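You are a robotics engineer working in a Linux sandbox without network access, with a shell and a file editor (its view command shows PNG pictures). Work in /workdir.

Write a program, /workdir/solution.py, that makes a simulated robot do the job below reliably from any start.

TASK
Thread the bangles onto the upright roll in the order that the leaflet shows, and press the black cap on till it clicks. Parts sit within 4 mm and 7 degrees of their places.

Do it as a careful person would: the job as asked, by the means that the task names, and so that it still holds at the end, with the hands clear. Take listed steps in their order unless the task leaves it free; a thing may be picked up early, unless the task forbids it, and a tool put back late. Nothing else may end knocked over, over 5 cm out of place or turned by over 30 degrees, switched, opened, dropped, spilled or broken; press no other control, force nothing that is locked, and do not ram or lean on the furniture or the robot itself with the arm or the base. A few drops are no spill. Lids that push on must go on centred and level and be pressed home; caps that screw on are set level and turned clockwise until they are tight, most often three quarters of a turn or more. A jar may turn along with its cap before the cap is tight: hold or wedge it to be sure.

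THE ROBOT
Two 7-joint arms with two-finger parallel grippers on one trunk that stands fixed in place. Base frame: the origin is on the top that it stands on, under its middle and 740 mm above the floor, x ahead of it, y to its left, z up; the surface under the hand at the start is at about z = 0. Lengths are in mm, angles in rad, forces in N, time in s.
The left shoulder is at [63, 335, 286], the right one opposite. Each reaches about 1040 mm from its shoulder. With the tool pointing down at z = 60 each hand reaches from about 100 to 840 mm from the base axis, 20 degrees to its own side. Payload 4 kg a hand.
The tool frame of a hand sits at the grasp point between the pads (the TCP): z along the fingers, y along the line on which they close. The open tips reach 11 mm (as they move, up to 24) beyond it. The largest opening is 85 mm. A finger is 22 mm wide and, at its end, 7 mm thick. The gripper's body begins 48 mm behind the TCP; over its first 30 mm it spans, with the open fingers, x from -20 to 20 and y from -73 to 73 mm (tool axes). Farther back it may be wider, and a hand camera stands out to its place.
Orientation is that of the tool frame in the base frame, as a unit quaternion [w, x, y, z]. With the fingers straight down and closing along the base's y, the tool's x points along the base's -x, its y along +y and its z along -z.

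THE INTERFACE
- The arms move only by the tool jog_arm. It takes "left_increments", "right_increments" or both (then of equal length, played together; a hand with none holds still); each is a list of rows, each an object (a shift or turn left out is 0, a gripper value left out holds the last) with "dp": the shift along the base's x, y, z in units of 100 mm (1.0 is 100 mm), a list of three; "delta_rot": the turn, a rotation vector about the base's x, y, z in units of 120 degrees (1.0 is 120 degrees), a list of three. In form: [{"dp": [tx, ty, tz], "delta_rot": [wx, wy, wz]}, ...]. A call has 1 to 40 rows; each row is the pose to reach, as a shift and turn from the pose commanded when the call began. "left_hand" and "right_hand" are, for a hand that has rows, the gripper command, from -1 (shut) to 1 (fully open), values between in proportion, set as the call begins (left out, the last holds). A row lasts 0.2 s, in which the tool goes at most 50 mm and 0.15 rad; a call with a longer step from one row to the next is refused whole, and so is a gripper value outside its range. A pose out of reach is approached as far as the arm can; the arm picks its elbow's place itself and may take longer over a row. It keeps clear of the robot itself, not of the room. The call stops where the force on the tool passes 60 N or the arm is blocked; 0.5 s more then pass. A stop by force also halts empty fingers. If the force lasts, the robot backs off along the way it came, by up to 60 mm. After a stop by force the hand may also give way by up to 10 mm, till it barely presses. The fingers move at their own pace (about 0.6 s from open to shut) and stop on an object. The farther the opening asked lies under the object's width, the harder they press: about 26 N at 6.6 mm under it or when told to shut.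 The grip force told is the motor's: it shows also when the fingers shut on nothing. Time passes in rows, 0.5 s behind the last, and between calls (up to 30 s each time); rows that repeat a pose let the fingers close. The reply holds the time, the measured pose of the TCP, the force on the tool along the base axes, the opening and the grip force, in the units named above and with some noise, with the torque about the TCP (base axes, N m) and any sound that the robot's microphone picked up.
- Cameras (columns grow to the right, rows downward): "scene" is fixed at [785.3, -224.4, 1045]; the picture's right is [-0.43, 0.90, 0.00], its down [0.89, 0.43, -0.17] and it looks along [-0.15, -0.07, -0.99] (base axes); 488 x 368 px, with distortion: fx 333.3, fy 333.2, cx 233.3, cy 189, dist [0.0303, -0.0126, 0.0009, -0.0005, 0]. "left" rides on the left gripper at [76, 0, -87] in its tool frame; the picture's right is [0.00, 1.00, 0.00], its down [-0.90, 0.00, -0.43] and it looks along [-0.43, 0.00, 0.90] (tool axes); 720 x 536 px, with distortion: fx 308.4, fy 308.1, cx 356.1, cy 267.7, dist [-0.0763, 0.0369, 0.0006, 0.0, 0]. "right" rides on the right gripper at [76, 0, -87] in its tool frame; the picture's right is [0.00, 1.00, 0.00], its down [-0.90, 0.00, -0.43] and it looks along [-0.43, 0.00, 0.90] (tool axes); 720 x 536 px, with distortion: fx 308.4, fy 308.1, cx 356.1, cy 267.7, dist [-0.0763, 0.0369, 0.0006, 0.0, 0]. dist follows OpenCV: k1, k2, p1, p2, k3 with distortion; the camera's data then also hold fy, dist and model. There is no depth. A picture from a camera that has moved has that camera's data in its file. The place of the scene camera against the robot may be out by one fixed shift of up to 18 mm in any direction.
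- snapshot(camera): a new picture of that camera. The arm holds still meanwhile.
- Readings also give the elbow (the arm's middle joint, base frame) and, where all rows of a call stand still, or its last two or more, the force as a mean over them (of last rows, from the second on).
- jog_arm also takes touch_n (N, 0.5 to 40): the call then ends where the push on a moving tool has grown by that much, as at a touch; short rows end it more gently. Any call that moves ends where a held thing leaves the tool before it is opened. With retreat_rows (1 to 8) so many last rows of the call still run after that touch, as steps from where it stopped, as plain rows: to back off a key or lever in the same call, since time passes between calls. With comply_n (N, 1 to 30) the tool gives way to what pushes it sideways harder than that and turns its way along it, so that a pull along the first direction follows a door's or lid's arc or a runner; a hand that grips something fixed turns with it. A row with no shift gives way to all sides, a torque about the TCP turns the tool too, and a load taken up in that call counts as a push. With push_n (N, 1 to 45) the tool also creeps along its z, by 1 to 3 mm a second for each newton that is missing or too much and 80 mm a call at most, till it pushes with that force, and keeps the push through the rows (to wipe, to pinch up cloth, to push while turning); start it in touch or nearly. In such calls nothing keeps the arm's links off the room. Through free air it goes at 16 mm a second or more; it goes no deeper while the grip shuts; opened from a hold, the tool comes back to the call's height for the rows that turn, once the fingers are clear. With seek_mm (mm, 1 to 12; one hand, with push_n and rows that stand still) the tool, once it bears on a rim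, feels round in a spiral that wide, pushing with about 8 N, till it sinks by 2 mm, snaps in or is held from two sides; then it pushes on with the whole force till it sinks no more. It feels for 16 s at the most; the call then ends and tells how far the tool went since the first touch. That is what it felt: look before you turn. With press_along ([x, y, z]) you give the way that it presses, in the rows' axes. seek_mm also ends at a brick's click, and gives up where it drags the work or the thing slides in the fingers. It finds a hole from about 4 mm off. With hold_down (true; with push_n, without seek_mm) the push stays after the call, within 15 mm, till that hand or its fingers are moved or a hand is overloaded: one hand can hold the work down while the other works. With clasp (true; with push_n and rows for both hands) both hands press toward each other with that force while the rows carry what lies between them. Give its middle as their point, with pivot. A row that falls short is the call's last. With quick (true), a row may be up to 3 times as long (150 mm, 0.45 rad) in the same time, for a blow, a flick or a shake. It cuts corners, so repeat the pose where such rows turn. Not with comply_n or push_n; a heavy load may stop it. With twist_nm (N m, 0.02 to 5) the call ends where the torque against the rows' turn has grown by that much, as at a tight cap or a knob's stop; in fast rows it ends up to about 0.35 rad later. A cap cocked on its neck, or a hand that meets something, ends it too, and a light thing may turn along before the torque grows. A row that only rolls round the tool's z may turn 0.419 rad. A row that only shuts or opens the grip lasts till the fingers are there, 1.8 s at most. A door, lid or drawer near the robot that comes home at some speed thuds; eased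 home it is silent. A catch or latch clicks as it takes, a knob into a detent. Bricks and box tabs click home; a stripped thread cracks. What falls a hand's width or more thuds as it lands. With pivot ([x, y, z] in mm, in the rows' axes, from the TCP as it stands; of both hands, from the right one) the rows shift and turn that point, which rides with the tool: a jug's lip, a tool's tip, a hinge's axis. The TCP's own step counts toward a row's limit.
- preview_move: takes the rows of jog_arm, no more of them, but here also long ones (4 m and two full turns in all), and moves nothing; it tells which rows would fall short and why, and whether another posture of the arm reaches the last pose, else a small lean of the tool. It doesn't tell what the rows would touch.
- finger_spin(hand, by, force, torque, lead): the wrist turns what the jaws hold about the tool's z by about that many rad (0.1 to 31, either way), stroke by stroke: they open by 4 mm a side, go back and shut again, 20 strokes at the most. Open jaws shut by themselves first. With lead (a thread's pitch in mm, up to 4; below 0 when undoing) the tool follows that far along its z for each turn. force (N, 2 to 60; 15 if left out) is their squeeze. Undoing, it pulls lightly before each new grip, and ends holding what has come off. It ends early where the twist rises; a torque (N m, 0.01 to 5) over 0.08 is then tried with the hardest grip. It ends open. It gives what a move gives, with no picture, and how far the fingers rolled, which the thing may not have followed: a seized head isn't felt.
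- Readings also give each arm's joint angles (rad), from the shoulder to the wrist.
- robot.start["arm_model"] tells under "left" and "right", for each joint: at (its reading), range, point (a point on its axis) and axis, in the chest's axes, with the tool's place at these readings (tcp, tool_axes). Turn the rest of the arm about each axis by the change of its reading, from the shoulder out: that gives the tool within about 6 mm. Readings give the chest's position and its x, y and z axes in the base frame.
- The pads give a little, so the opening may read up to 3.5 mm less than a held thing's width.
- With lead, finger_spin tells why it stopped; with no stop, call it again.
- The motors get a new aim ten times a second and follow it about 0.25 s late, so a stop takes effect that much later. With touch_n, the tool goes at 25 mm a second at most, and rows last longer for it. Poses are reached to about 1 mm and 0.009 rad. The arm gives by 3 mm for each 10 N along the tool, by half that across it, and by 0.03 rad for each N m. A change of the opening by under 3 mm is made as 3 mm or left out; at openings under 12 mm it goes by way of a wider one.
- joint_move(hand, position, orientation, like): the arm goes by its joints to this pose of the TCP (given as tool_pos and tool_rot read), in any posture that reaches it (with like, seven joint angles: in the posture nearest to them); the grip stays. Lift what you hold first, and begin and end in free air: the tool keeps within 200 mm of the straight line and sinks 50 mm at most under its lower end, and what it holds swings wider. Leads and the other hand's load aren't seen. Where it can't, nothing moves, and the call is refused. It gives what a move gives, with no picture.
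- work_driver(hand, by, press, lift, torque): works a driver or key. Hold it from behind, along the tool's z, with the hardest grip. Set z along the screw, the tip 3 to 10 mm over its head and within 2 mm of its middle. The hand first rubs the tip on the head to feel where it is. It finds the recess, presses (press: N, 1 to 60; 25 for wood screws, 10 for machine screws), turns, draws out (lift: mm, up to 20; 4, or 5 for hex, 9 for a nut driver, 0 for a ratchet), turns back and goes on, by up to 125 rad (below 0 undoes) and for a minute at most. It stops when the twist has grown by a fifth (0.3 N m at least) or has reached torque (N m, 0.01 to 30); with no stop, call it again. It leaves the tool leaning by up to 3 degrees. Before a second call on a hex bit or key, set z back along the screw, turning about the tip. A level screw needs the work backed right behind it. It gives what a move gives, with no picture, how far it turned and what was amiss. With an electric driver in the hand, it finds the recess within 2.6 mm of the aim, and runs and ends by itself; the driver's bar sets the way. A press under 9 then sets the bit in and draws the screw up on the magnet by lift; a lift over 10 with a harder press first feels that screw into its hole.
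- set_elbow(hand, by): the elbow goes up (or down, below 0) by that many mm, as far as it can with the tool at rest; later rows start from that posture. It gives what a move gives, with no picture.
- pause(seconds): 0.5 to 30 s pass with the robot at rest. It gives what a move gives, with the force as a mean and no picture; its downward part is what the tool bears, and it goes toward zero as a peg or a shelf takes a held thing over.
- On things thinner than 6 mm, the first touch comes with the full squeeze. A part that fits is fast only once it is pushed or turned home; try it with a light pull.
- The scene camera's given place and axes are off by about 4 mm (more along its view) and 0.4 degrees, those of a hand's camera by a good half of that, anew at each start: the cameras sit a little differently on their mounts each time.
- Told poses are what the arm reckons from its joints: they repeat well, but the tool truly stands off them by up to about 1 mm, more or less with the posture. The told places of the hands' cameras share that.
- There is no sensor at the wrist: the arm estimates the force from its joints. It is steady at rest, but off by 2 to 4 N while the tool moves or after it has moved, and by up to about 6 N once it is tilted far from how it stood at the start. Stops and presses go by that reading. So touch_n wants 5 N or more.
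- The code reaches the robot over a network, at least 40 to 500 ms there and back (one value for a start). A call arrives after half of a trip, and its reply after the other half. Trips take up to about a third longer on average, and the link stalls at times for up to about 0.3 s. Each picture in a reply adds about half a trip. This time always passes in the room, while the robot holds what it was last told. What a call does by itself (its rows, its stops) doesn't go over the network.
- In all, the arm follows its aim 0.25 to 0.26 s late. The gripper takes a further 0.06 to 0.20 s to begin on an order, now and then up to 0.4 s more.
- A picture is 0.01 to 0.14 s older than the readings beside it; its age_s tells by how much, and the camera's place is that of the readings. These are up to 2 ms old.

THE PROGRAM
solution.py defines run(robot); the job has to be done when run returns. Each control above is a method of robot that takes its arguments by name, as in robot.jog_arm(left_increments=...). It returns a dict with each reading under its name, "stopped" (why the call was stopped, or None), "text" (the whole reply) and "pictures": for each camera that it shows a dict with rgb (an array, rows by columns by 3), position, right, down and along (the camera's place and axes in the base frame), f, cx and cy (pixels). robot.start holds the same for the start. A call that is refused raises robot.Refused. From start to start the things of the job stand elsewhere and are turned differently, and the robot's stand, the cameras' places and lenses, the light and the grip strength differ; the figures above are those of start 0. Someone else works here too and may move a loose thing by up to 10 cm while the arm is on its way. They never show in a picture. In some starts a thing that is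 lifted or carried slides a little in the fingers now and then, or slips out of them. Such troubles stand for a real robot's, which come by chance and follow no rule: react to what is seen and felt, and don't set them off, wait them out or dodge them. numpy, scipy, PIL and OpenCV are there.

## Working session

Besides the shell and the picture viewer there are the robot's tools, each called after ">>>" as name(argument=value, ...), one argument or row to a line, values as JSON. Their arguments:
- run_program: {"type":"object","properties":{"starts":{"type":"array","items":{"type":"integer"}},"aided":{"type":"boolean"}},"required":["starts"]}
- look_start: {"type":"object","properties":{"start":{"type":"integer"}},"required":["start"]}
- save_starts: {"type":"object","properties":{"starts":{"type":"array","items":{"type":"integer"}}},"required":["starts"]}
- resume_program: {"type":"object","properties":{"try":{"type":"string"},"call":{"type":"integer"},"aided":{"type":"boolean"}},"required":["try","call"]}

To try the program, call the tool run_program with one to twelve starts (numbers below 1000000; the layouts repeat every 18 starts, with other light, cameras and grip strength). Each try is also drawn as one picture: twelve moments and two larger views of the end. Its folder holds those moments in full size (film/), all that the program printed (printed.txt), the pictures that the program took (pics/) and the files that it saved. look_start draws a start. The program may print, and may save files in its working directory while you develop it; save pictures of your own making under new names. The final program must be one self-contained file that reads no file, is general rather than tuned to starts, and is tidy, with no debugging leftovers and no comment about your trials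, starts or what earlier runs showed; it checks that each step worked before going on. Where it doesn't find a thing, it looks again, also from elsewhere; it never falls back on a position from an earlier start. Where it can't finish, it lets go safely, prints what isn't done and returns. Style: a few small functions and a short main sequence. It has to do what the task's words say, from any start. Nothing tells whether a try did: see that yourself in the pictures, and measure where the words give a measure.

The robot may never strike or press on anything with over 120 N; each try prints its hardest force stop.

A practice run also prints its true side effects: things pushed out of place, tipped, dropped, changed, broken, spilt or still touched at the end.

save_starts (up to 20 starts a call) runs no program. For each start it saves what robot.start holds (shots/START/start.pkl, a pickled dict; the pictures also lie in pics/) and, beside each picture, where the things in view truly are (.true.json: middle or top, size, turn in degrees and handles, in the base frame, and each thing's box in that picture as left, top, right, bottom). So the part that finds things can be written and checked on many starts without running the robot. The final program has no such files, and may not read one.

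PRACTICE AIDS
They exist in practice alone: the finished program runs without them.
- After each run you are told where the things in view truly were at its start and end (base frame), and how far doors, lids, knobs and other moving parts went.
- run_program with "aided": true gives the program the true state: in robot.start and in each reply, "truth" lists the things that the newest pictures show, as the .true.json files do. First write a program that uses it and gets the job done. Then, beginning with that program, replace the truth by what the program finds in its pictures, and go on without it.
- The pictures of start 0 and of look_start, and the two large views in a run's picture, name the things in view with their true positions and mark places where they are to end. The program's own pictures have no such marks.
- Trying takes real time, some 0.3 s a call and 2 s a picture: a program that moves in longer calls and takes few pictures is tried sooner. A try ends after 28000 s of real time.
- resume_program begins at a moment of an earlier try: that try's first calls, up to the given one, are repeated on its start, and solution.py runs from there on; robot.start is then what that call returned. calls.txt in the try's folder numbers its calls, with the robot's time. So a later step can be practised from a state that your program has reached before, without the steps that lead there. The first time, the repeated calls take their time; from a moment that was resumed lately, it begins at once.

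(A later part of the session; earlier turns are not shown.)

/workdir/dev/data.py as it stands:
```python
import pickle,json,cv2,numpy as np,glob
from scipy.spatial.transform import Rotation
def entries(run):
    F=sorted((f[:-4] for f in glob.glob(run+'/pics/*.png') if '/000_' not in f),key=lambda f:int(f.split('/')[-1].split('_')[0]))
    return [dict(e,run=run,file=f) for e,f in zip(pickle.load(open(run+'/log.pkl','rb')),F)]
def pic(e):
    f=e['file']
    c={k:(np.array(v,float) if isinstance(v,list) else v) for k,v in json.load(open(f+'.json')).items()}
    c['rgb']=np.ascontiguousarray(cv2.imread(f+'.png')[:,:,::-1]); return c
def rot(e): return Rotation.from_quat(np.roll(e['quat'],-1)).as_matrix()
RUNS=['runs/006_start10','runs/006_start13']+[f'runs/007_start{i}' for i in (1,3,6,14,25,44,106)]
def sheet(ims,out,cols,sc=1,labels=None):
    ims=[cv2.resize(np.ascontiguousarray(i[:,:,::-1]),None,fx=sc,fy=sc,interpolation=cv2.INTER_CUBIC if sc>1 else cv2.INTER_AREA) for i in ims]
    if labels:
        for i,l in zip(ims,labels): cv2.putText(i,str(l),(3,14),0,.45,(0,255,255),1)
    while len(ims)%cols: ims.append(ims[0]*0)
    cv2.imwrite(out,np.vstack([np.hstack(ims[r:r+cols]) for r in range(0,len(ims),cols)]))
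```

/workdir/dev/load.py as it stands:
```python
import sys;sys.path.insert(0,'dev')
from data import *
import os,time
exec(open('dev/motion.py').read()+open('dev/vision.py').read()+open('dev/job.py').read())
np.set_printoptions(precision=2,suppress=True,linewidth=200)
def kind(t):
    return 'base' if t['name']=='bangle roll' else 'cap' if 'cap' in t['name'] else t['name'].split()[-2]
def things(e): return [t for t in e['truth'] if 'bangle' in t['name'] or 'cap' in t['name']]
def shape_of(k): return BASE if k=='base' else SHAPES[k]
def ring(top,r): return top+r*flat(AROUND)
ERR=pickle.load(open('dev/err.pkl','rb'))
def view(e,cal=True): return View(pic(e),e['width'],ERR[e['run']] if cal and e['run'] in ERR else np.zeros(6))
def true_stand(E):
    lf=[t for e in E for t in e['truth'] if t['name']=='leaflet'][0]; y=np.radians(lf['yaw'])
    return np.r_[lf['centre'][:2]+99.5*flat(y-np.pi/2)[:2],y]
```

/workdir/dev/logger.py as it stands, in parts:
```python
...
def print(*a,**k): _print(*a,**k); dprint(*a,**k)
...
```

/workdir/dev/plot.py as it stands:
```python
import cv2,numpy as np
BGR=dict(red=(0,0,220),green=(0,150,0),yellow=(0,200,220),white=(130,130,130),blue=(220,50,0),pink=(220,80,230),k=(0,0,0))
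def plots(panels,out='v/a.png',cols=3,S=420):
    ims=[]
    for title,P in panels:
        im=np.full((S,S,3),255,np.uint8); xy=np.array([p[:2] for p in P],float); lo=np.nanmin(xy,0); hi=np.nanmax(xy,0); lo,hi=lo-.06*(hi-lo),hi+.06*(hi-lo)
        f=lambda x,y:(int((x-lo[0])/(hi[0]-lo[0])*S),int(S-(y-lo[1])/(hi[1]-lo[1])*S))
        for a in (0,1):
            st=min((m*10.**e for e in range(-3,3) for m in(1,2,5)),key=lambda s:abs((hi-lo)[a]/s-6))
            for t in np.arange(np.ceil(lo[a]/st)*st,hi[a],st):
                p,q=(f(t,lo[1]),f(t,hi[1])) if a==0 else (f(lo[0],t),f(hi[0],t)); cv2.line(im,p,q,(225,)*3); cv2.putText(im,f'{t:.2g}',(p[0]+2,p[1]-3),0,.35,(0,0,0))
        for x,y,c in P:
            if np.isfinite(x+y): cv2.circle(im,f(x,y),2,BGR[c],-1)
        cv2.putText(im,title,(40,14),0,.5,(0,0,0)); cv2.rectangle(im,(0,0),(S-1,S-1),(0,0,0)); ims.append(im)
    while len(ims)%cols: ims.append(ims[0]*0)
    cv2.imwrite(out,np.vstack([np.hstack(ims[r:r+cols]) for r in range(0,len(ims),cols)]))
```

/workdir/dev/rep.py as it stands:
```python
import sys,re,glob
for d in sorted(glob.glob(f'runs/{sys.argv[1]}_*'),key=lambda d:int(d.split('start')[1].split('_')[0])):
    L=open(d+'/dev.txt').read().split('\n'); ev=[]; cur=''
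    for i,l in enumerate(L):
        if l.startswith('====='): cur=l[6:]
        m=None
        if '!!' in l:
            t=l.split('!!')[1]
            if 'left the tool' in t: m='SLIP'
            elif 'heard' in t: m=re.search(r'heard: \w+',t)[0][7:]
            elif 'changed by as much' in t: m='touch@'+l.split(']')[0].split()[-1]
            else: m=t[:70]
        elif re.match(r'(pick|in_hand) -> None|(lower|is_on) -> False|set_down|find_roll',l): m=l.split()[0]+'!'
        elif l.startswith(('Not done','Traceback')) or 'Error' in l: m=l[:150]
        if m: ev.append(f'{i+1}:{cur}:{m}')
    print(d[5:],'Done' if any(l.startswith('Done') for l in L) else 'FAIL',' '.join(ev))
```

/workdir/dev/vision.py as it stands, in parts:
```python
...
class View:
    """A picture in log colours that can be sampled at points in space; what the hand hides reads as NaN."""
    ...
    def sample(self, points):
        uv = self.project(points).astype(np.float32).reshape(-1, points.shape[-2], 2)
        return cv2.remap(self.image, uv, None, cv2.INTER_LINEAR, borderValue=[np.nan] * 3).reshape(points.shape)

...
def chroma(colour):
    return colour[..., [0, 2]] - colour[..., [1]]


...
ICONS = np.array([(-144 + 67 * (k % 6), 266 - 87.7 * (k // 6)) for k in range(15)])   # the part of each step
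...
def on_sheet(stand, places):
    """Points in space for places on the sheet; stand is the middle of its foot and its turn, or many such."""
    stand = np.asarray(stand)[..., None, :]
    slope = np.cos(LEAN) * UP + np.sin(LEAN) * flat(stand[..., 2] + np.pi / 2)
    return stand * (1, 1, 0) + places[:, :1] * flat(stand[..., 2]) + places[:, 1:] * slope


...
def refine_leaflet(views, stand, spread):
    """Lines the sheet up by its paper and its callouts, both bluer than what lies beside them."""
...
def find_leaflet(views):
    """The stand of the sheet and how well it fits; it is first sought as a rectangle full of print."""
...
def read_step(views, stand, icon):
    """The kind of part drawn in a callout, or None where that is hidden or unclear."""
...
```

>>> run_program(
  starts=[1,3,6,14,25,44,15,16],
  aided=true,
)

```text
start 1: the program ran to its end; ended at 500 s after 271 calls; force stops 0; side effects: none; picture: runs/010_start1/film.png
truly, at the start (base frame, mm): bangle roll middle [531.0, -334.0, 81.0], turned -155.0 degrees; wide blue bangle middle [481.0, -196.0, 7.0], turned 53.0 degrees; red bangle middle [738.0, -601.0, 4.0], turned -94.0 degrees; green bangle middle [762.0, -448.0, 4.0], turned -172.0 degrees; yellow bangle middle [612.0, -208.0, 4.0], turned 66.0 degrees; white bangle middle [390.0, -230.0, 4.0], turned 139.0 degrees; red bangle middle [580.0, -554.0, 4.0], turned -115.0 degrees; wide pink bangle middle [387.0, -398.0, 10.0], turned -57.0 degrees; red bangle middle [571.0, -718.0, 4.0], turned 172.0 degrees; white bangle middle [496.0, -495.0, 4.0], turned 18.0 degrees; yellow bangle middle [780.0, -337.0, 4.0], turned -42.0 degrees; green bangle middle [553.0, -126.0, 4.0], turned 166.0 degrees; red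 bangle middle [273.0, -296.0, 4.0], turned -135.0 degrees; wide blue bangle middle [827.0, -517.0, 7.0], turned 73.0 degrees; black roll cap middle [629.0, -479.0, 7.0], turned -55.0 degrees; leaflet middle [323.0, -582.0, 133.0], turned 138.0 degrees
truly, at the end (base frame, mm): bangle roll middle [531.0, -334.0, 81.0], turned -155.0 degrees; wide blue bangle middle [532.0, -334.0, 140.0], turned 33.0 degrees; red bangle middle [532.0, -334.0, 129.0], turned -74.0 degrees; green bangle middle [532.0, -334.0, 121.0], turned -164.0 degrees; yellow bangle middle [531.0, -334.0, 54.0], turned 57.0 degrees; white bangle middle [531.0, -333.0, 105.0], turned 124.0 degrees; red bangle middle [531.0, -334.0, 38.0], turned -102.0 degrees; wide pink bangle middle [532.0, -334.0, 83.0], turned -46.0 degrees; red bangle middle [532.0, -334.0, 69.0], turned -149.0 degrees; white bangle middle [532.0, -334.0, 62.0], turned 35.0 degrees; yellow bangle middle [531.0, -334.0, 113.0], turned -41.0 degrees; green bangle middle [531.0, -334.0, 46.0], turned 147.0 degrees; red bangle middle [532.0, -334.0, 97.0], turned -146.0 degrees; wide blue bangle middle [532.0, -335.0, 27.0], turned 86.0 degrees; black roll cap middle [531.0, -334.0, 158.0], turned -40.0 degrees; leaflet middle [323.0, -582.0, 133.0], turned 138.0 degrees
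truly, parts that move: air knob turns from 0 (shut) to 90 (open) degrees: 0 at the start, 0 to 0 on the way, 0 at the end
Done: the bangles are on in the leaflet's order, and the cap has clicked.

start 3: the program ran to its end; ended at 599 s after 296 calls; force stops 0; side effects: none; picture: runs/010_start3/film.png
truly, at the start (base frame, mm): bangle roll middle [616.0, -452.0, 81.0], turned 133.0 degrees; wide blue bangle middle [495.0, -503.0, 7.0], turned 67.0 degrees; red bangle middle [794.0, -428.0, 4.0], turned 72.0 degrees; green bangle middle [844.0, -529.0, 4.0], turned -147.0 degrees; yellow bangle middle [469.0, -106.0, 4.0], turned -103.0 degrees; white bangle middle [449.0, -210.0, 4.0], turned 131.0 degrees; red bangle middle [653.0, -577.0, 4.0], turned -29.0 degrees; wide pink bangle middle [732.0, -242.0, 10.0], turned -101.0 degrees; red bangle middle [651.0, -321.0, 4.0], turned -162.0 degrees; white bangle middle [379.0, -284.0, 4.0], turned 89.0 degrees; yellow bangle middle [729.0, -635.0, 4.0], turned -175.0 degrees; green bangle middle [570.0, -151.0, 4.0], turned 131.0 degrees; red bangle middle [521.0, -330.0, 4.0], turned 62.0 degrees; wide blue bangle middle [723.0, -512.0, 7.0], turned -154.0 degrees; black roll cap middle [651.0, -749.0, 7.0], turned 144.0 degrees; leaflet middle [338.0, -618.0, 133.0], turned 140.0 degrees
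truly, at the end (base frame, mm): bangle roll middle [616.0, -452.0, 81.0], turned 133.0 degrees; wide blue bangle middle [615.0, -452.0, 27.0], turned 77.0 degrees; red bangle middle [616.0, -453.0, 97.0], turned 67.0 degrees; green bangle middle [617.0, -452.0, 46.0], turned -144.0 degrees; yellow bangle middle [617.0, -452.0, 54.0], turned -146.0 degrees; white bangle middle [616.0, -452.0, 105.0], turned -100.0 degrees; red bangle middle [616.0, -453.0, 129.0], turned -20.0 degrees; wide pink bangle middle [617.0, -453.0, 83.0], turned -119.0 degrees; red bangle middle [617.0, -453.0, 69.0], turned -178.0 degrees; white bangle middle [616.0, -453.0, 62.0], turned 66.0 degrees; yellow bangle middle [616.0, -453.0, 113.0], turned -162.0 degrees; green bangle middle [617.0, -453.0, 121.0], turned 98.0 degrees; red bangle middle [616.0, -452.0, 38.0], turned 45.0 degrees; wide blue bangle middle [616.0, -453.0, 140.0], turned -151.0 degrees; black roll cap middle [616.0, -452.0, 158.0], turned 168.0 degrees; leaflet middle [338.0, -618.0, 133.0], turned 140.0 degrees
truly, parts that move: air knob turns from 0 (shut) to 90 (open) degrees: 0 at the start, 0 to 0 on the way, 0 at the end
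Done: the bangles are on in the leaflet's order, and the cap has clicked.

start 6: the program ran to its end; ended at 605 s after 269 calls; force stops 0; side effects: none; picture: runs/010_start6/film.png
truly, at the start (base frame, mm): bangle roll middle [627.0, -438.0, 81.0], turned 117.0 degrees; wide blue bangle middle [557.0, -149.0, 7.0], turned 9.0 degrees; red bangle middle [772.0, -342.0, 4.0], turned 31.0 degrees; green bangle middle [880.0, -454.0, 4.0], turned -180.0 degrees; yellow bangle middle [583.0, -252.0, 4.0], turned -138.0 degrees; white bangle middle [414.0, -362.0, 4.0], turned 62.0 degrees; red bangle middle [550.0, -554.0, 4.0], turned 52.0 degrees; wide pink bangle middle [451.0, -178.0, 10.0], turned -100.0 degrees; red bangle middle [680.0, -620.0, 4.0], turned 46.0 degrees; white bangle middle [322.0, -188.0, 4.0], turned -47.0 degrees; yellow bangle middle [563.0, -780.0, 4.0], turned 12.0 degrees; green bangle middle [716.0, -256.0, 4.0], turned 167.0 degrees; red bangle middle [534.0, -313.0, 4.0], turned -134.0 degrees; wide blue bangle middle [799.0, -669.0, 7.0], turned 7.0 degrees; black roll cap middle [803.0, -525.0, 7.0], turned -74.0 degrees; leaflet middle [350.0, -589.0, 133.0], turned 136.0 degrees
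truly, at the end (base frame, mm): bangle roll middle [627.0, -438.0, 81.0], turned 117.0 degrees; wide blue bangle middle [627.0, -438.0, 140.0], turned -22.0 degrees; red bangle middle [627.0, -438.0, 97.0], turned 22.0 degrees; green bangle middle [627.0, -437.0, 46.0], turned -178.0 degrees; yellow bangle middle [626.0, -438.0, 113.0], turned -156.0 degrees; white bangle middle [627.0, -438.0, 62.0], turned 56.0 degrees; red bangle middle [627.0, -438.0, 69.0], turned 68.0 degrees; wide pink bangle middle [627.0, -438.0, 83.0], turned -135.0 degrees; red bangle middle [627.0, -437.0, 38.0], turned 62.0 degrees; white bangle middle [627.0, -438.0, 105.0], turned -87.0 degrees; yellow bangle middle [627.0, -437.0, 54.0], turned 48.0 degrees; green bangle middle [627.0, -438.0, 121.0], turned 150.0 degrees; red bangle middle [627.0, -438.0, 129.0], turned -147.0 degrees; wide blue bangle middle [626.0, -438.0, 27.0], turned 21.0 degrees; black roll cap middle [627.0, -438.0, 158.0], turned -70.0 degrees; leaflet middle [350.0, -589.0, 133.0], turned 136.0 degrees
truly, parts that move: air knob turns from 0 (shut) to 90 (open) degrees: 0 at the start, 0 to 0 on the way, 0 at the end
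Done: the bangles are on in the leaflet's order, and the cap has clicked.

start 14: the program ran to its end; ended at 529 s after 278 calls; force stops 0; side effects: none; picture: runs/010_start14/film.png
truly, at the start (base frame, mm): bangle roll middle [570.0, -312.0, 81.0], turned -42.0 degrees; wide blue bangle middle [380.0, -186.0, 7.0], turned -115.0 degrees; red bangle middle [777.0, -410.0, 4.0], turned -128.0 degrees; green bangle middle [870.0, -527.0, 4.0], turned 0.0 degrees; yellow bangle middle [696.0, -364.0, 4.0], turned 12.0 degrees; white bangle middle [413.0, -440.0, 4.0], turned 25.0 degrees; red bangle middle [650.0, -197.0, 4.0], turned 117.0 degrees; wide pink bangle middle [357.0, -321.0, 10.0], turned -172.0 degrees; red bangle middle [652.0, -677.0, 4.0], turned -171.0 degrees; white bangle middle [239.0, -438.0, 4.0], turned -69.0 degrees; yellow bangle middle [740.0, -609.0, 4.0], turned 146.0 degrees; green bangle middle [471.0, -98.0, 4.0], turned 119.0 degrees; red bangle middle [514.0, -493.0, 4.0], turned 11.0 degrees; wide blue bangle middle [669.0, -476.0, 7.0], turned -11.0 degrees; black roll cap middle [545.0, -595.0, 7.0], turned -140.0 degrees; leaflet middle [412.0, -713.0, 133.0], turned 136.0 degrees
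truly, at the end (base frame, mm): bangle roll middle [570.0, -312.0, 81.0], turned -42.0 degrees; wide blue bangle middle [571.0, -311.0, 140.0], turned -139.0 degrees; red bangle middle [571.0, -312.0, 97.0], turned -121.0 degrees; green bangle middle [569.0, -312.0, 121.0], turned 14.0 degrees; yellow bangle middle [571.0, -313.0, 54.0], turned 14.0 degrees; white bangle middle [571.0, -311.0, 62.0], turned 42.0 degrees; red bangle middle [571.0, -313.0, 69.0], turned 104.0 degrees; wide pink bangle middle [572.0, -311.0, 83.0], turned -170.0 degrees; red bangle middle [571.0, -311.0, 129.0], turned -142.0 degrees; white bangle middle [571.0, -311.0, 105.0], turned -35.0 degrees; yellow bangle middle [571.0, -311.0, 113.0], turned -161.0 degrees; green bangle middle [570.0, -313.0, 46.0], turned 87.0 degrees; red bangle middle [570.0, -313.0, 38.0], turned 37.0 degrees; wide blue bangle middle [570.0, -312.0, 27.0], turned 8.0 degrees; black roll cap middle [570.0, -312.0, 158.0], turned -109.0 degrees; leaflet middle [412.0, -713.0, 133.0], turned 136.0 degrees
truly, parts that move: air knob turns from 0 (shut) to 90 (open) degrees: 0 at the start, 0 to 0 on the way, 0 at the end
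Done: the bangles are on in the leaflet's order, and the cap has clicked.

start 25: the program ran to its end; ended at 613 s after 288 calls; force stops 0; side effects: none; picture: runs/010_start25/film.png
truly, at the start (base frame, mm): bangle roll middle [588.0, -412.0, 81.0], turned 134.0 degrees; wide blue bangle middle [497.0, -305.0, 7.0], turned 2.0 degrees; red bangle middle [829.0, -438.0, 4.0], turned -33.0 degrees; green bangle middle [923.0, -489.0, 4.0], turned 14.0 degrees; yellow bangle middle [589.0, -135.0, 4.0], turned -149.0 degrees; white bangle middle [472.0, -161.0, 4.0], turned -132.0 degrees; red bangle middle [709.0, -314.0, 4.0], turned -117.0 degrees; wide pink bangle middle [613.0, -272.0, 10.0], turned 30.0 degrees; red bangle middle [654.0, -657.0, 4.0], turned 177.0 degrees; white bangle middle [438.0, -369.0, 4.0], turned -141.0 degrees; yellow bangle middle [708.0, -484.0, 4.0], turned 120.0 degrees; green bangle middle [373.0, -316.0, 4.0], turned 147.0 degrees; red bangle middle [472.0, -482.0, 4.0], turned -128.0 degrees; wide blue bangle middle [577.0, -601.0, 7.0], turned -139.0 degrees; black roll cap middle [815.0, -574.0, 7.0], turned -19.0 degrees; leaflet middle [408.0, -646.0, 133.0], turned 133.0 degrees
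truly, at the end (base frame, mm): bangle roll middle [588.0, -412.0, 81.0], turned 134.0 degrees; wide blue bangle middle [589.0, -412.0, 140.0], turned -11.0 degrees; red bangle middle [586.0, -412.0, 69.0], turned -35.0 degrees; green bangle middle [587.0, -413.0, 46.0], turned 16.0 degrees; yellow bangle middle [588.0, -412.0, 113.0], turned -177.0 degrees; white bangle middle [587.0, -413.0, 105.0], turned -163.0 degrees; red bangle middle [587.0, -412.0, 97.0], turned -124.0 degrees; wide pink bangle middle [587.0, -412.0, 83.0], turned 24.0 degrees; red bangle middle [587.0, -412.0, 38.0], turned -157.0 degrees; white bangle middle [587.0, -412.0, 62.0], turned -135.0 degrees; yellow bangle middle [588.0, -412.0, 54.0], turned 127.0 degrees; green bangle middle [588.0, -412.0, 121.0], turned 136.0 degrees; red bangle middle [588.0, -412.0, 129.0], turned -116.0 degrees; wide blue bangle middle [587.0, -412.0, 27.0], turned -120.0 degrees; black roll cap middle [588.0, -412.0, 158.0], turned -11.0 degrees; leaflet middle [408.0, -646.0, 133.0], turned 133.0 degrees
truly, parts that move: air knob turns from 0 (shut) to 90 (open) degrees: 0 at the start, 0 to 0 on the way, 0 at the end
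Done: the bangles are on in the leaflet's order, and the cap has clicked.

start 44: the program ran to its end; ended at 590 s after 275 calls; force stops 0; side effects: none; picture: runs/010_start44/film.png
truly, at the start (base frame, mm): bangle roll middle [598.0, -420.0, 81.0], turned 135.0 degrees; wide blue bangle middle [343.0, -217.0, 7.0], turned -22.0 degrees; red bangle middle [523.0, -507.0, 4.0], turned 66.0 degrees; green bangle middle [784.0, -356.0, 4.0], turned 154.0 degrees; yellow bangle middle [530.0, -270.0, 4.0], turned -12.0 degrees; white bangle middle [650.0, -289.0, 4.0], turned -174.0 degrees; red bangle middle [899.0, -515.0, 4.0], turned 59.0 degrees; wide pink bangle middle [310.0, -355.0, 10.0], turned 61.0 degrees; red bangle middle [712.0, -637.0, 4.0], turned 126.0 degrees; white bangle middle [407.0, -490.0, 4.0], turned -34.0 degrees; yellow bangle middle [558.0, -597.0, 4.0], turned 71.0 degrees; green bangle middle [562.0, -131.0, 4.0], turned 109.0 degrees; red bangle middle [403.0, -286.0, 4.0], turned 150.0 degrees; wide blue bangle middle [685.0, -521.0, 7.0], turned -3.0 degrees; black roll cap middle [814.0, -558.0, 7.0], turned -37.0 degrees; leaflet middle [404.0, -705.0, 133.0], turned 133.0 degrees
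truly, at the end (base frame, mm): bangle roll middle [598.0, -421.0, 81.0], turned 135.0 degrees; wide blue bangle middle [599.0, -420.0, 140.0], turned -55.0 degrees; red bangle middle [598.0, -421.0, 69.0], turned 57.0 degrees; green bangle middle [598.0, -420.0, 46.0], turned 145.0 degrees; yellow bangle middle [598.0, -420.0, 113.0], turned -29.0 degrees; white bangle middle [598.0, -421.0, 62.0], turned 170.0 degrees; red bangle middle [599.0, -421.0, 97.0], turned 63.0 degrees; wide pink bangle middle [598.0, -421.0, 83.0], turned 54.0 degrees; white bangle middle [598.0, -420.0, 105.0], turned -40.0 degrees; green bangle middle [599.0, -420.0, 121.0], turned 77.0 degrees; red bangle middle [599.0, -420.0, 129.0], turned 134.0 degrees; wide blue bangle middle [597.0, -421.0, 27.0], turned -2.0 degrees; black roll cap middle [598.0, -421.0, 158.0], turned -33.0 degrees; leaflet middle [404.0, -705.0, 133.0], turned 133.0 degrees
truly, parts that move: air knob turns from 0 (shut) to 90 (open) degrees: 0 at the start, 0 to 0 on the way, 0 at the end
Done: the bangles are on in the leaflet's order, and the cap has clicked.

start 15: the program ran to its end; ended at 545 s after 271 calls; force stops 0; side effects: none; picture: runs/010_start15/film.png
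truly, at the start (base frame, mm): bangle roll middle [598.0, -421.0, 81.0], turned 135.0 degrees; wide blue bangle middle [399.0, -234.0, 7.0], turned -14.0 degrees; red bangle middle [734.0, -452.0, 4.0], turned -113.0 degrees; green bangle middle [788.0, -367.0, 4.0], turned -7.0 degrees; yellow bangle middle [650.0, -236.0, 4.0], turned -139.0 degrees; white bangle middle [531.0, -124.0, 4.0], turned 75.0 degrees; red bangle middle [687.0, -324.0, 4.0], turned -105.0 degrees; wide pink bangle middle [441.0, -321.0, 10.0], turned 133.0 degrees; red bangle middle [669.0, -591.0, 4.0], turned 173.0 degrees; white bangle middle [337.0, -303.0, 4.0], turned -101.0 degrees; yellow bangle middle [852.0, -464.0, 4.0], turned 2.0 degrees; green bangle middle [471.0, -502.0, 4.0], turned 42.0 degrees; red bangle middle [559.0, -304.0, 4.0], turned 34.0 degrees; wide blue bangle middle [546.0, -551.0, 7.0], turned -142.0 degrees; black roll cap middle [794.0, -556.0, 7.0], turned -65.0 degrees; leaflet middle [318.0, -593.0, 133.0], turned 133.0 degrees
truly, at the end (base frame, mm): bangle roll middle [598.0, -421.0, 81.0], turned 135.0 degrees; wide blue bangle middle [599.0, -421.0, 140.0], turned -41.0 degrees; red bangle middle [597.0, -421.0, 38.0], turned -108.0 degrees; green bangle middle [599.0, -420.0, 121.0], turned -14.0 degrees; yellow bangle middle [598.0, -421.0, 113.0], turned -156.0 degrees; white bangle middle [598.0, -421.0, 105.0], turned 42.0 degrees; red bangle middle [598.0, -422.0, 69.0], turned -114.0 degrees; wide pink bangle middle [598.0, -422.0, 83.0], turned 116.0 degrees; red bangle middle [599.0, -420.0, 97.0], turned -175.0 degrees; white bangle middle [599.0, -420.0, 62.0], turned -114.0 degrees; yellow bangle middle [598.0, -420.0, 54.0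], turned 2.0 degrees; red bangle middle [598.0, -420.0, 129.0], turned 22.0 degrees; wide blue bangle middle [598.0, -421.0, 27.0], turned -131.0 degrees; black roll cap middle [598.0, -421.0, 158.0], turned -58.0 degrees; leaflet middle [318.0, -593.0, 133.0], turned 133.0 degrees
truly, parts that move: air knob turns from 0 (shut) to 90 (open) degrees: 0 at the start, 0 to 0 on the way, 0 at the end
Done: the bangles are on in the leaflet's order, and the cap has clicked.

start 16: the program ran to its end; ended at 74 s after 26 calls; force stops 0; side effects: none; picture: runs/010_start16/film.png
truly, at the start (base frame, mm): bangle roll middle [600.0, -424.0, 81.0], turned 136.0 degrees; wide blue bangle middle [484.0, -339.0, 7.0], turned -81.0 degrees; red bangle middle [635.0, -289.0, 4.0], turned 34.0 degrees; green bangle middle [604.0, -591.0, 4.0], turned 30.0 degrees; yellow bangle middle [399.0, -393.0, 4.0], turned 120.0 degrees; white bangle middle [287.0, -319.0, 4.0], turned -174.0 degrees; red bangle middle [719.0, -354.0, 4.0], turned -4.0 degrees; wide pink bangle middle [463.0, -48.0, 10.0], turned -113.0 degrees; red bangle middle [736.0, -600.0, 4.0], turned -122.0 degrees; white bangle middle [324.0, -178.0, 4.0], turned -108.0 degrees; yellow bangle middle [748.0, -472.0, 4.0], turned 146.0 degrees; green bangle middle [446.0, -217.0, 4.0], turned -38.0 degrees; red bangle middle [511.0, -557.0, 4.0], turned 17.0 degrees; wide blue bangle middle [671.0, -527.0, 7.0], turned -7.0 degrees; black roll cap middle [885.0, -521.0, 7.0], turned -20.0 degrees; leaflet middle [416.0, -689.0, 133.0], turned 132.0 degrees
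truly, at the end (base frame, mm): bangle roll middle [600.0, -424.0, 81.0], turned 136.0 degrees; wide blue bangle middle [484.0, -339.0, 7.0], turned -81.0 degrees; red bangle middle [635.0, -289.0, 4.0], turned 34.0 degrees; green bangle middle [604.0, -591.0, 4.0], turned 30.0 degrees; yellow bangle middle [399.0, -393.0, 4.0], turned 120.0 degrees; white bangle middle [287.0, -319.0, 4.0], turned -174.0 degrees; red bangle middle [719.0, -354.0, 4.0], turned -4.0 degrees; wide pink bangle middle [463.0, -48.0, 10.0], turned -113.0 degrees; red bangle middle [736.0, -600.0, 4.0], turned -122.0 degrees; white bangle middle [324.0, -178.0, 4.0], turned -108.0 degrees; yellow bangle middle [748.0, -472.0, 4.0], turned 146.0 degrees; green bangle middle [446.0, -217.0, 4.0], turned -38.0 degrees; red bangle middle [511.0, -557.0, 4.0], turned 17.0 degrees; wide blue bangle middle [671.0, -527.0, 7.0], turned -7.0 degrees; black roll cap middle [885.0, -521.0, 7.0], turned -20.0 degrees; leaflet middle [416.0, -689.0, 133.0], turned 132.0 degrees
truly, parts that move: air knob turns from 0 (shut) to 90 (open) degrees: 0 at the start, 0 to 0 on the way, 0 at the end
Not done: the leaflet could not be read. Still to go on: all bangles, cap.
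```

```bash
cd /workdir; python3 dev/rep.py 010
```

```text
010_start1 Done 527:cap:touch@190.8 533:cap:snap
010_start3 Done 157:yellow:pick! 165:yellow:pick! 216:white:SLIP 223:white:is_on! 575:cap:touch@189.7 581:cap:snap
010_start6 Done 527:cap:touch@191.2 531:cap:snap
010_start14 Done 83:red:pick! 524:cap:touch@174.3 540:cap:touch@190.5 546:cap:snap
010_start15 Done 527:cap:touch@190.4 533:cap:snap
010_start16 FAIL 40::Not done: the leaflet could not be read. Still to go on: all bangles, cap.
010_start25 Done 89:red:pick! 147:green:find_roll! 554:cap:touch@190.6 560:cap:snap
010_start44 Done 303:red:find_roll! 535:cap:touch@190.5 541:cap:snap
```

```bash
cd /workdir; grep -v '^note' runs/010_start16/dev.txt | tail -22 | cut -c1-140; cat > /tmp/l1.py <<'E'
exec(open('dev/load.py').read())
run=sys.argv[1]
E=entries(run); L=[View(pic(e),e['width'],e['error']) for e in E if e['tag'].startswith('read_leaflet')]
S=[view(e,False) for e in E[:6]]; st,m=find_leaflet(S); print(st,m,true_stand(E))
st,m=refine_leaflet(L[:2],st,4); print(st,m,[read_step(L[:2],st,i) for i in ICONS[1:]])
st,m=refine_leaflet(L,st,4); print(st,m,[read_step(L,st,i) for i in ICONS[1:]])
g=np.dstack(np.meshgrid(np.arange(-215,215,.5),np.arange(310,0,-.5)))
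ims=[]
for v in L:
    im=np.nan_to_num(np.exp(v.sample(on_sheet(st,g.reshape(-1,2)).reshape(*g.shape[:2],3)))-12).clip(0,255).astype(np.uint8)
    for x,y in ICONS: cv2.rectangle(im,(int((x-8+215)*2),int((310-y-4.5)*2)),(int((x+8+215)*2),int((310-y+4.5)*2)),(255,0,255))
    ims.append(im)
sheet(ims,'v/a.png',3,.62)
E
python3 /tmp/l1.py runs/010_start16
```

```text
  #8 jog_a t26.2 [ 560.4 -200.2  330. ] F [-0.3 -1.7  0. ] w 85.3
  #9 PIC 3 survey run run
  #10 jog_a t30.4 [ 719.9 -379.7  330.1] F [-0.5  0.9 -1.6] w 85.3
  #11 PIC 4 survey run run
  #12 jog_a t34.5 [ 640.7 -520.2  329.6] F [-0.5 -1.  -1.4] w 85.3
  #13 PIC 5 survey run run
  #14 jog_a t38.1 [ 519.6 -399.8  330.9] F [-0.6 -0.5  0.1] w 85.3
  #15 PIC 6 survey run run
find_leaflet -> (array([ 487.4, -623.4,    2.3]), np.float64(0.42750701987830075)) 
calibrate -> None [-0.8  0.4 -0.2  1.3 -2.9 -1.5]
  #16 jog_a t57.1 [ 537.9 -604.5  299.9] F [ 0.8 -2.4  0.2] w 85.3
  #17 PIC 7 read_leaflet run run
  #18 jog_a t60.1 [ 446.7 -505.1  299.4] F [ 0.1 -2.9 -0.2] w 85.3
  #19 PIC 8 read_leaflet run run
  #20 jog_a t63.8 [ 552.5 -699.4  250. ] F [-0.9 -2.8 -0.7] w 85.3
  #21 PIC 9 read_leaflet run run
  #22 jog_a t66.8 [ 471.  -610.2  250.3] F [-0.6 -3.9 -0.2] w 85.3
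  #23 PIC 10 read_leaflet run run
  #24 jog_a t69.8 [ 390.  -522.9  249.7] F [ 0.9 -4.1  0.3] w 85.3
  #25 PIC 11 read_leaflet run run
Not done: the leaflet could not be read. Still to go on: all bangles, cap.
  #26 jog_a t74.2 [ 500.2 -369.9  330. ] F [-0.7 -1.5 -0.9] w 85.3
[ 487.44 -623.38    2.31] 0.42750701987830075 [ 489.94 -622.42    2.3 ]
[ 488.37 -622.08    2.31] 0.5833569687300577 ['blue', 'red', 'green', None, 'white', None, 'pink', None, 'white', None, None, None, 'blue', 'cap']
[ 488.26 -622.09    2.31] 0.6955296210925581 ['blue', 'red', 'green', 'yellow', 'white', 'red', 'pink', 'red', 'white', 'yellow', 'green', None, 'blue', 'cap']
```

View /workdir/v/a.png

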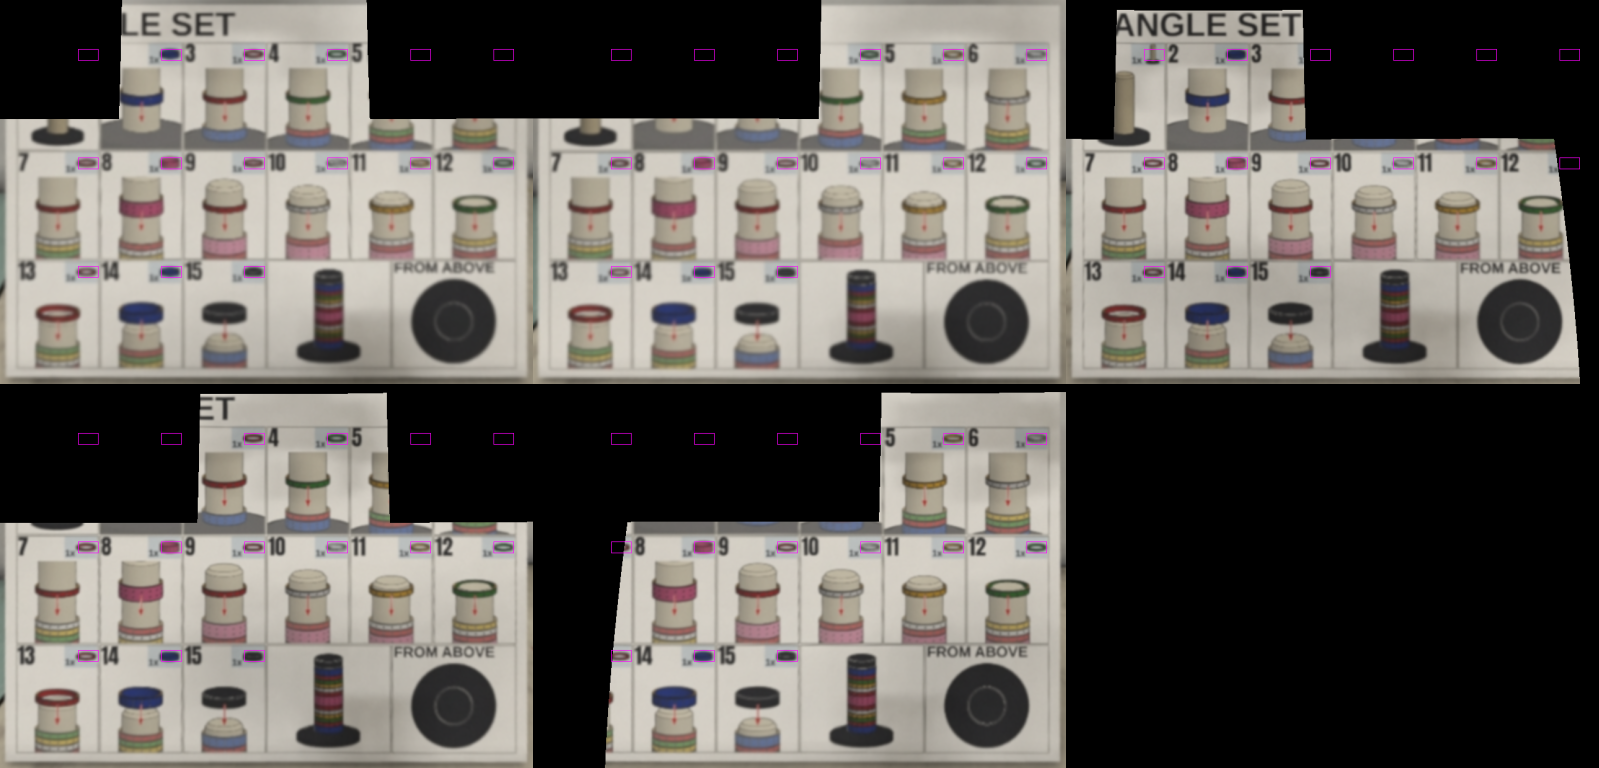

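```bash
cd /workdir; cat > dev/t_leafdata.py <<'E'
exec(open('dev/load.py').read())
import glob
D=[]
g=np.dstack(np.meshgrid(np.arange(-52,10,.5),np.arange(10,-60,-.5)))
for run in sorted(glob.glob('runs/00[89]_*')+glob.glob('runs/010_*'))[int(sys.argv[1])::2]:
    E=entries(run); L=[View(pic(e),e['width'],e['error']) for e in E if e['tag'].startswith('read_leaflet')]
    st,m=find_leaflet([view(e,False) for e in E[:6]]); st,m=refine_leaflet(L[:2],st,4)
    D.append(dict(run=run,st=st,m=m,true=true_stand(E),cells=np.array([[v.sample(on_sheet(st,i+g.reshape(-1,2)).reshape(*g.shape[:2],3)) for i in ICONS] for v in L],np.float16)))
pickle.dump(D,open(f'/tmp/leaf{sys.argv[1]}.pkl','wb'))
E
export OMP_NUM_THREADS=1; python3 dev/t_leafdata.py 0 & python3 dev/t_leafdata.py 1; wait
cat > /tmp/l2.py <<'E'
exec(open('dev/load.py').read())
import warnings; warnings.simplefilter('ignore')
D=pickle.load(open('/tmp/leaf0.pkl','rb'))+pickle.load(open('/tmp/leaf1.pkl','rb'))
print([(d['run'][5:].replace('_start','.'),len(d['cells']),round(float(d['m']),2)) for d in D])
M=np.nanmean(np.concatenate([d['cells'] for d in D]).astype(np.float32),0); ims=[]
for m in M:
    im=cv2.resize((np.exp(m)-12).clip(0,255).astype(np.uint8),None,fx=2,fy=2)
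    for y in(-30,-35,-40): cv2.line(im,(0,(10-y)*4),(25,(10-y)*4),(255,0,255))
    for x in(-35,-25,-15): cv2.line(im,((x+52)*4,60),((x+52)*4,75),(255,0,255))
    ims.append(im)
sheet(ims,'v/a.png',6)
E
python3 /tmp/l2.py
```

```text
[('008.0', 5, 0.63), ('009.12', 2, 0.67), ('009.4', 5, 0.55), ('009.7', 2, 0.67), ('009.9', 2, 0.65), ('010.14', 2, 0.62), ('010.16', 5, 0.58), ('010.3', 2, 0.64), ('010.6', 2, 0.62), ('009.11', 5, 0.6), ('009.2', 2, 0.64), ('009.5', 2, 0.66), ('009.8', 2, 0.59), ('010.1', 2, 0.63), ('010.15', 2, 0.6), ('010.25', 5, 0.62), ('010.44', 2, 0.65)]
```

View /workdir/v/a.png

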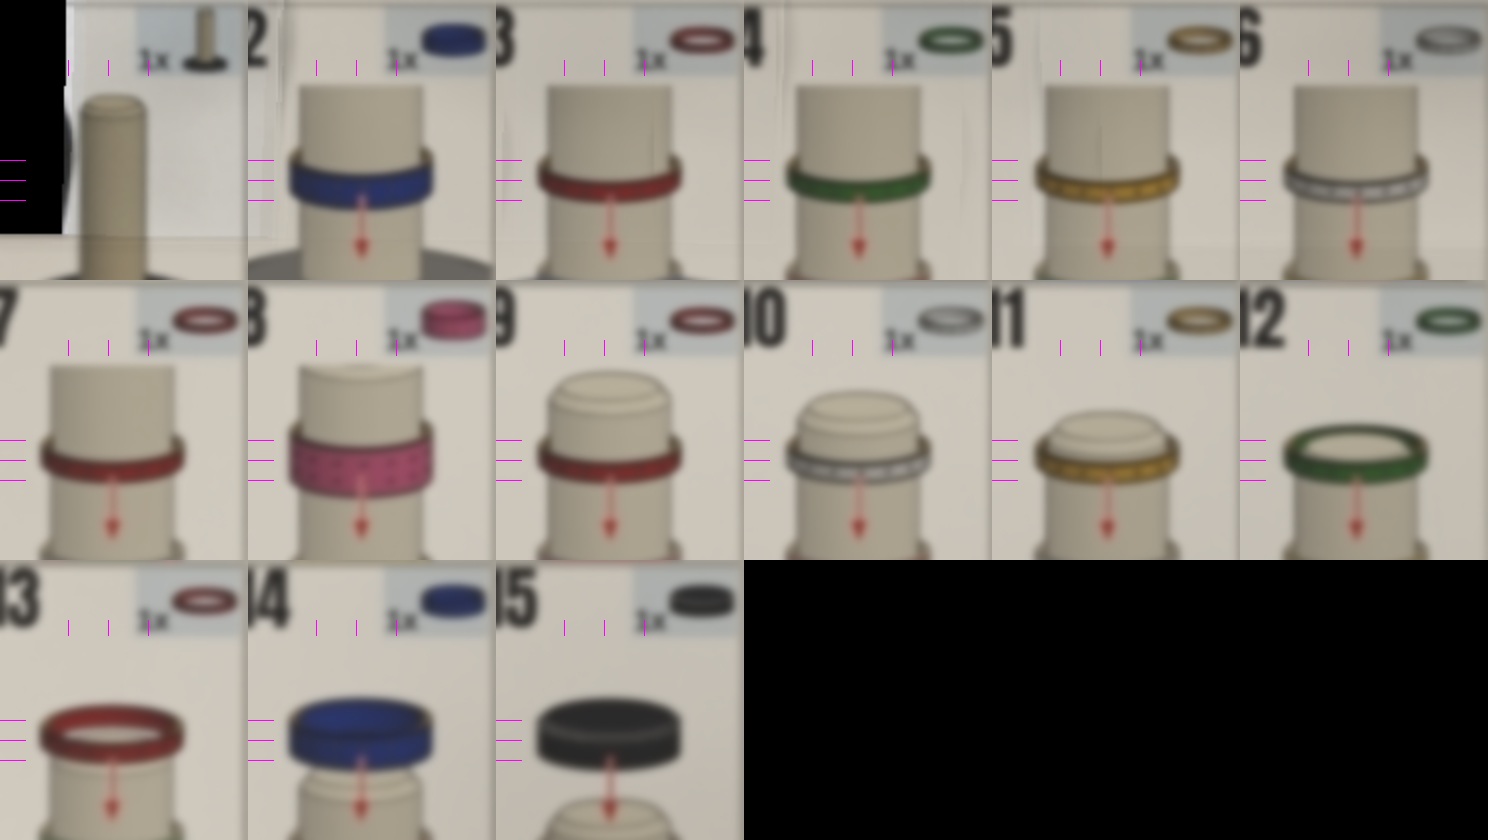

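```bash
cd /workdir; cat > /tmp/l3.py <<'E'
exec(open('dev/load.py').read())
import warnings; warnings.simplefilter('ignore')
from plot import *
ORDER='blue red green yellow white red pink red white yellow green red blue cap'.split()
D=pickle.load(open('/tmp/leaf0.pkl','rb'))+pickle.load(open('/tmp/leaf1.pkl','rb'))
def at(c,P): return np.array([c[int(round((10-y)*2)),int(round((x+52)*2))] for x,y in P],np.float32)
for dy in(0,-2,2):
  R=[];miss=0
  for d in D:
    for k,kd in enumerate(ORDER):
        F=[]
        for c in d['cells'][:2,k+1]:
            f=np.median(at(c,[(-23.5+x,-37+y+dy) for x in(-9,-7,-5,-3,3,5,7,9) for y in(-1,0,1)]),0)-np.median(at(c,[(x,y) for x in(-2,1,4) for y in(-16,-20,-24)]),0)
            if np.isfinite(f).all(): F.append([*chroma(f),f.mean()])
        if F: R.append((*np.mean(F,0),kd))
        else: miss+=1
  print(dy,'missing',miss)
  if dy==0:
    C={k:np.mean([r[:3] for r in R if r[3]==k],0) for k in set(ORDER)}
    for k in C: print(k,C[k],np.std([r[:3] for r in R if r[3]==k],0))
    R0=R
  w=np.array([1,1,.3]); rat=[np.linalg.norm((r[:3]-C[r[3]])*w)/min(np.linalg.norm((r[:3]-C[k])*w) for k in C if k!=r[3]) for r in R]; print(np.sort(rat)[-6:])
E
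python3 /tmp/l3.py
```

```text
0 missing 0
green [-0.31 -0.37 -1.06] [0.02 0.02 0.03]
blue [-0.16  0.55 -1.04] [0.01 0.01 0.02]
red [ 0.59 -0.   -1.03] [0.03 0.01 0.04]
yellow [ 0.17 -0.47 -0.76] [0.01 0.03 0.03]
pink [ 0.6   0.27 -0.64] [0.   0.   0.01]
white [ 0.    0.   -0.44] [0.01 0.01 0.04]
cap [-0.01  0.05 -1.31] [0.01 0.01 0.03]
[0.2  0.2  0.22 0.23 0.27 0.3 ]
-2 missing 0
[0.5  0.54 0.54 0.57 0.59 0.74]
2 missing 0
[4.05 4.24 4.26 4.32 4.61 4.77]
```

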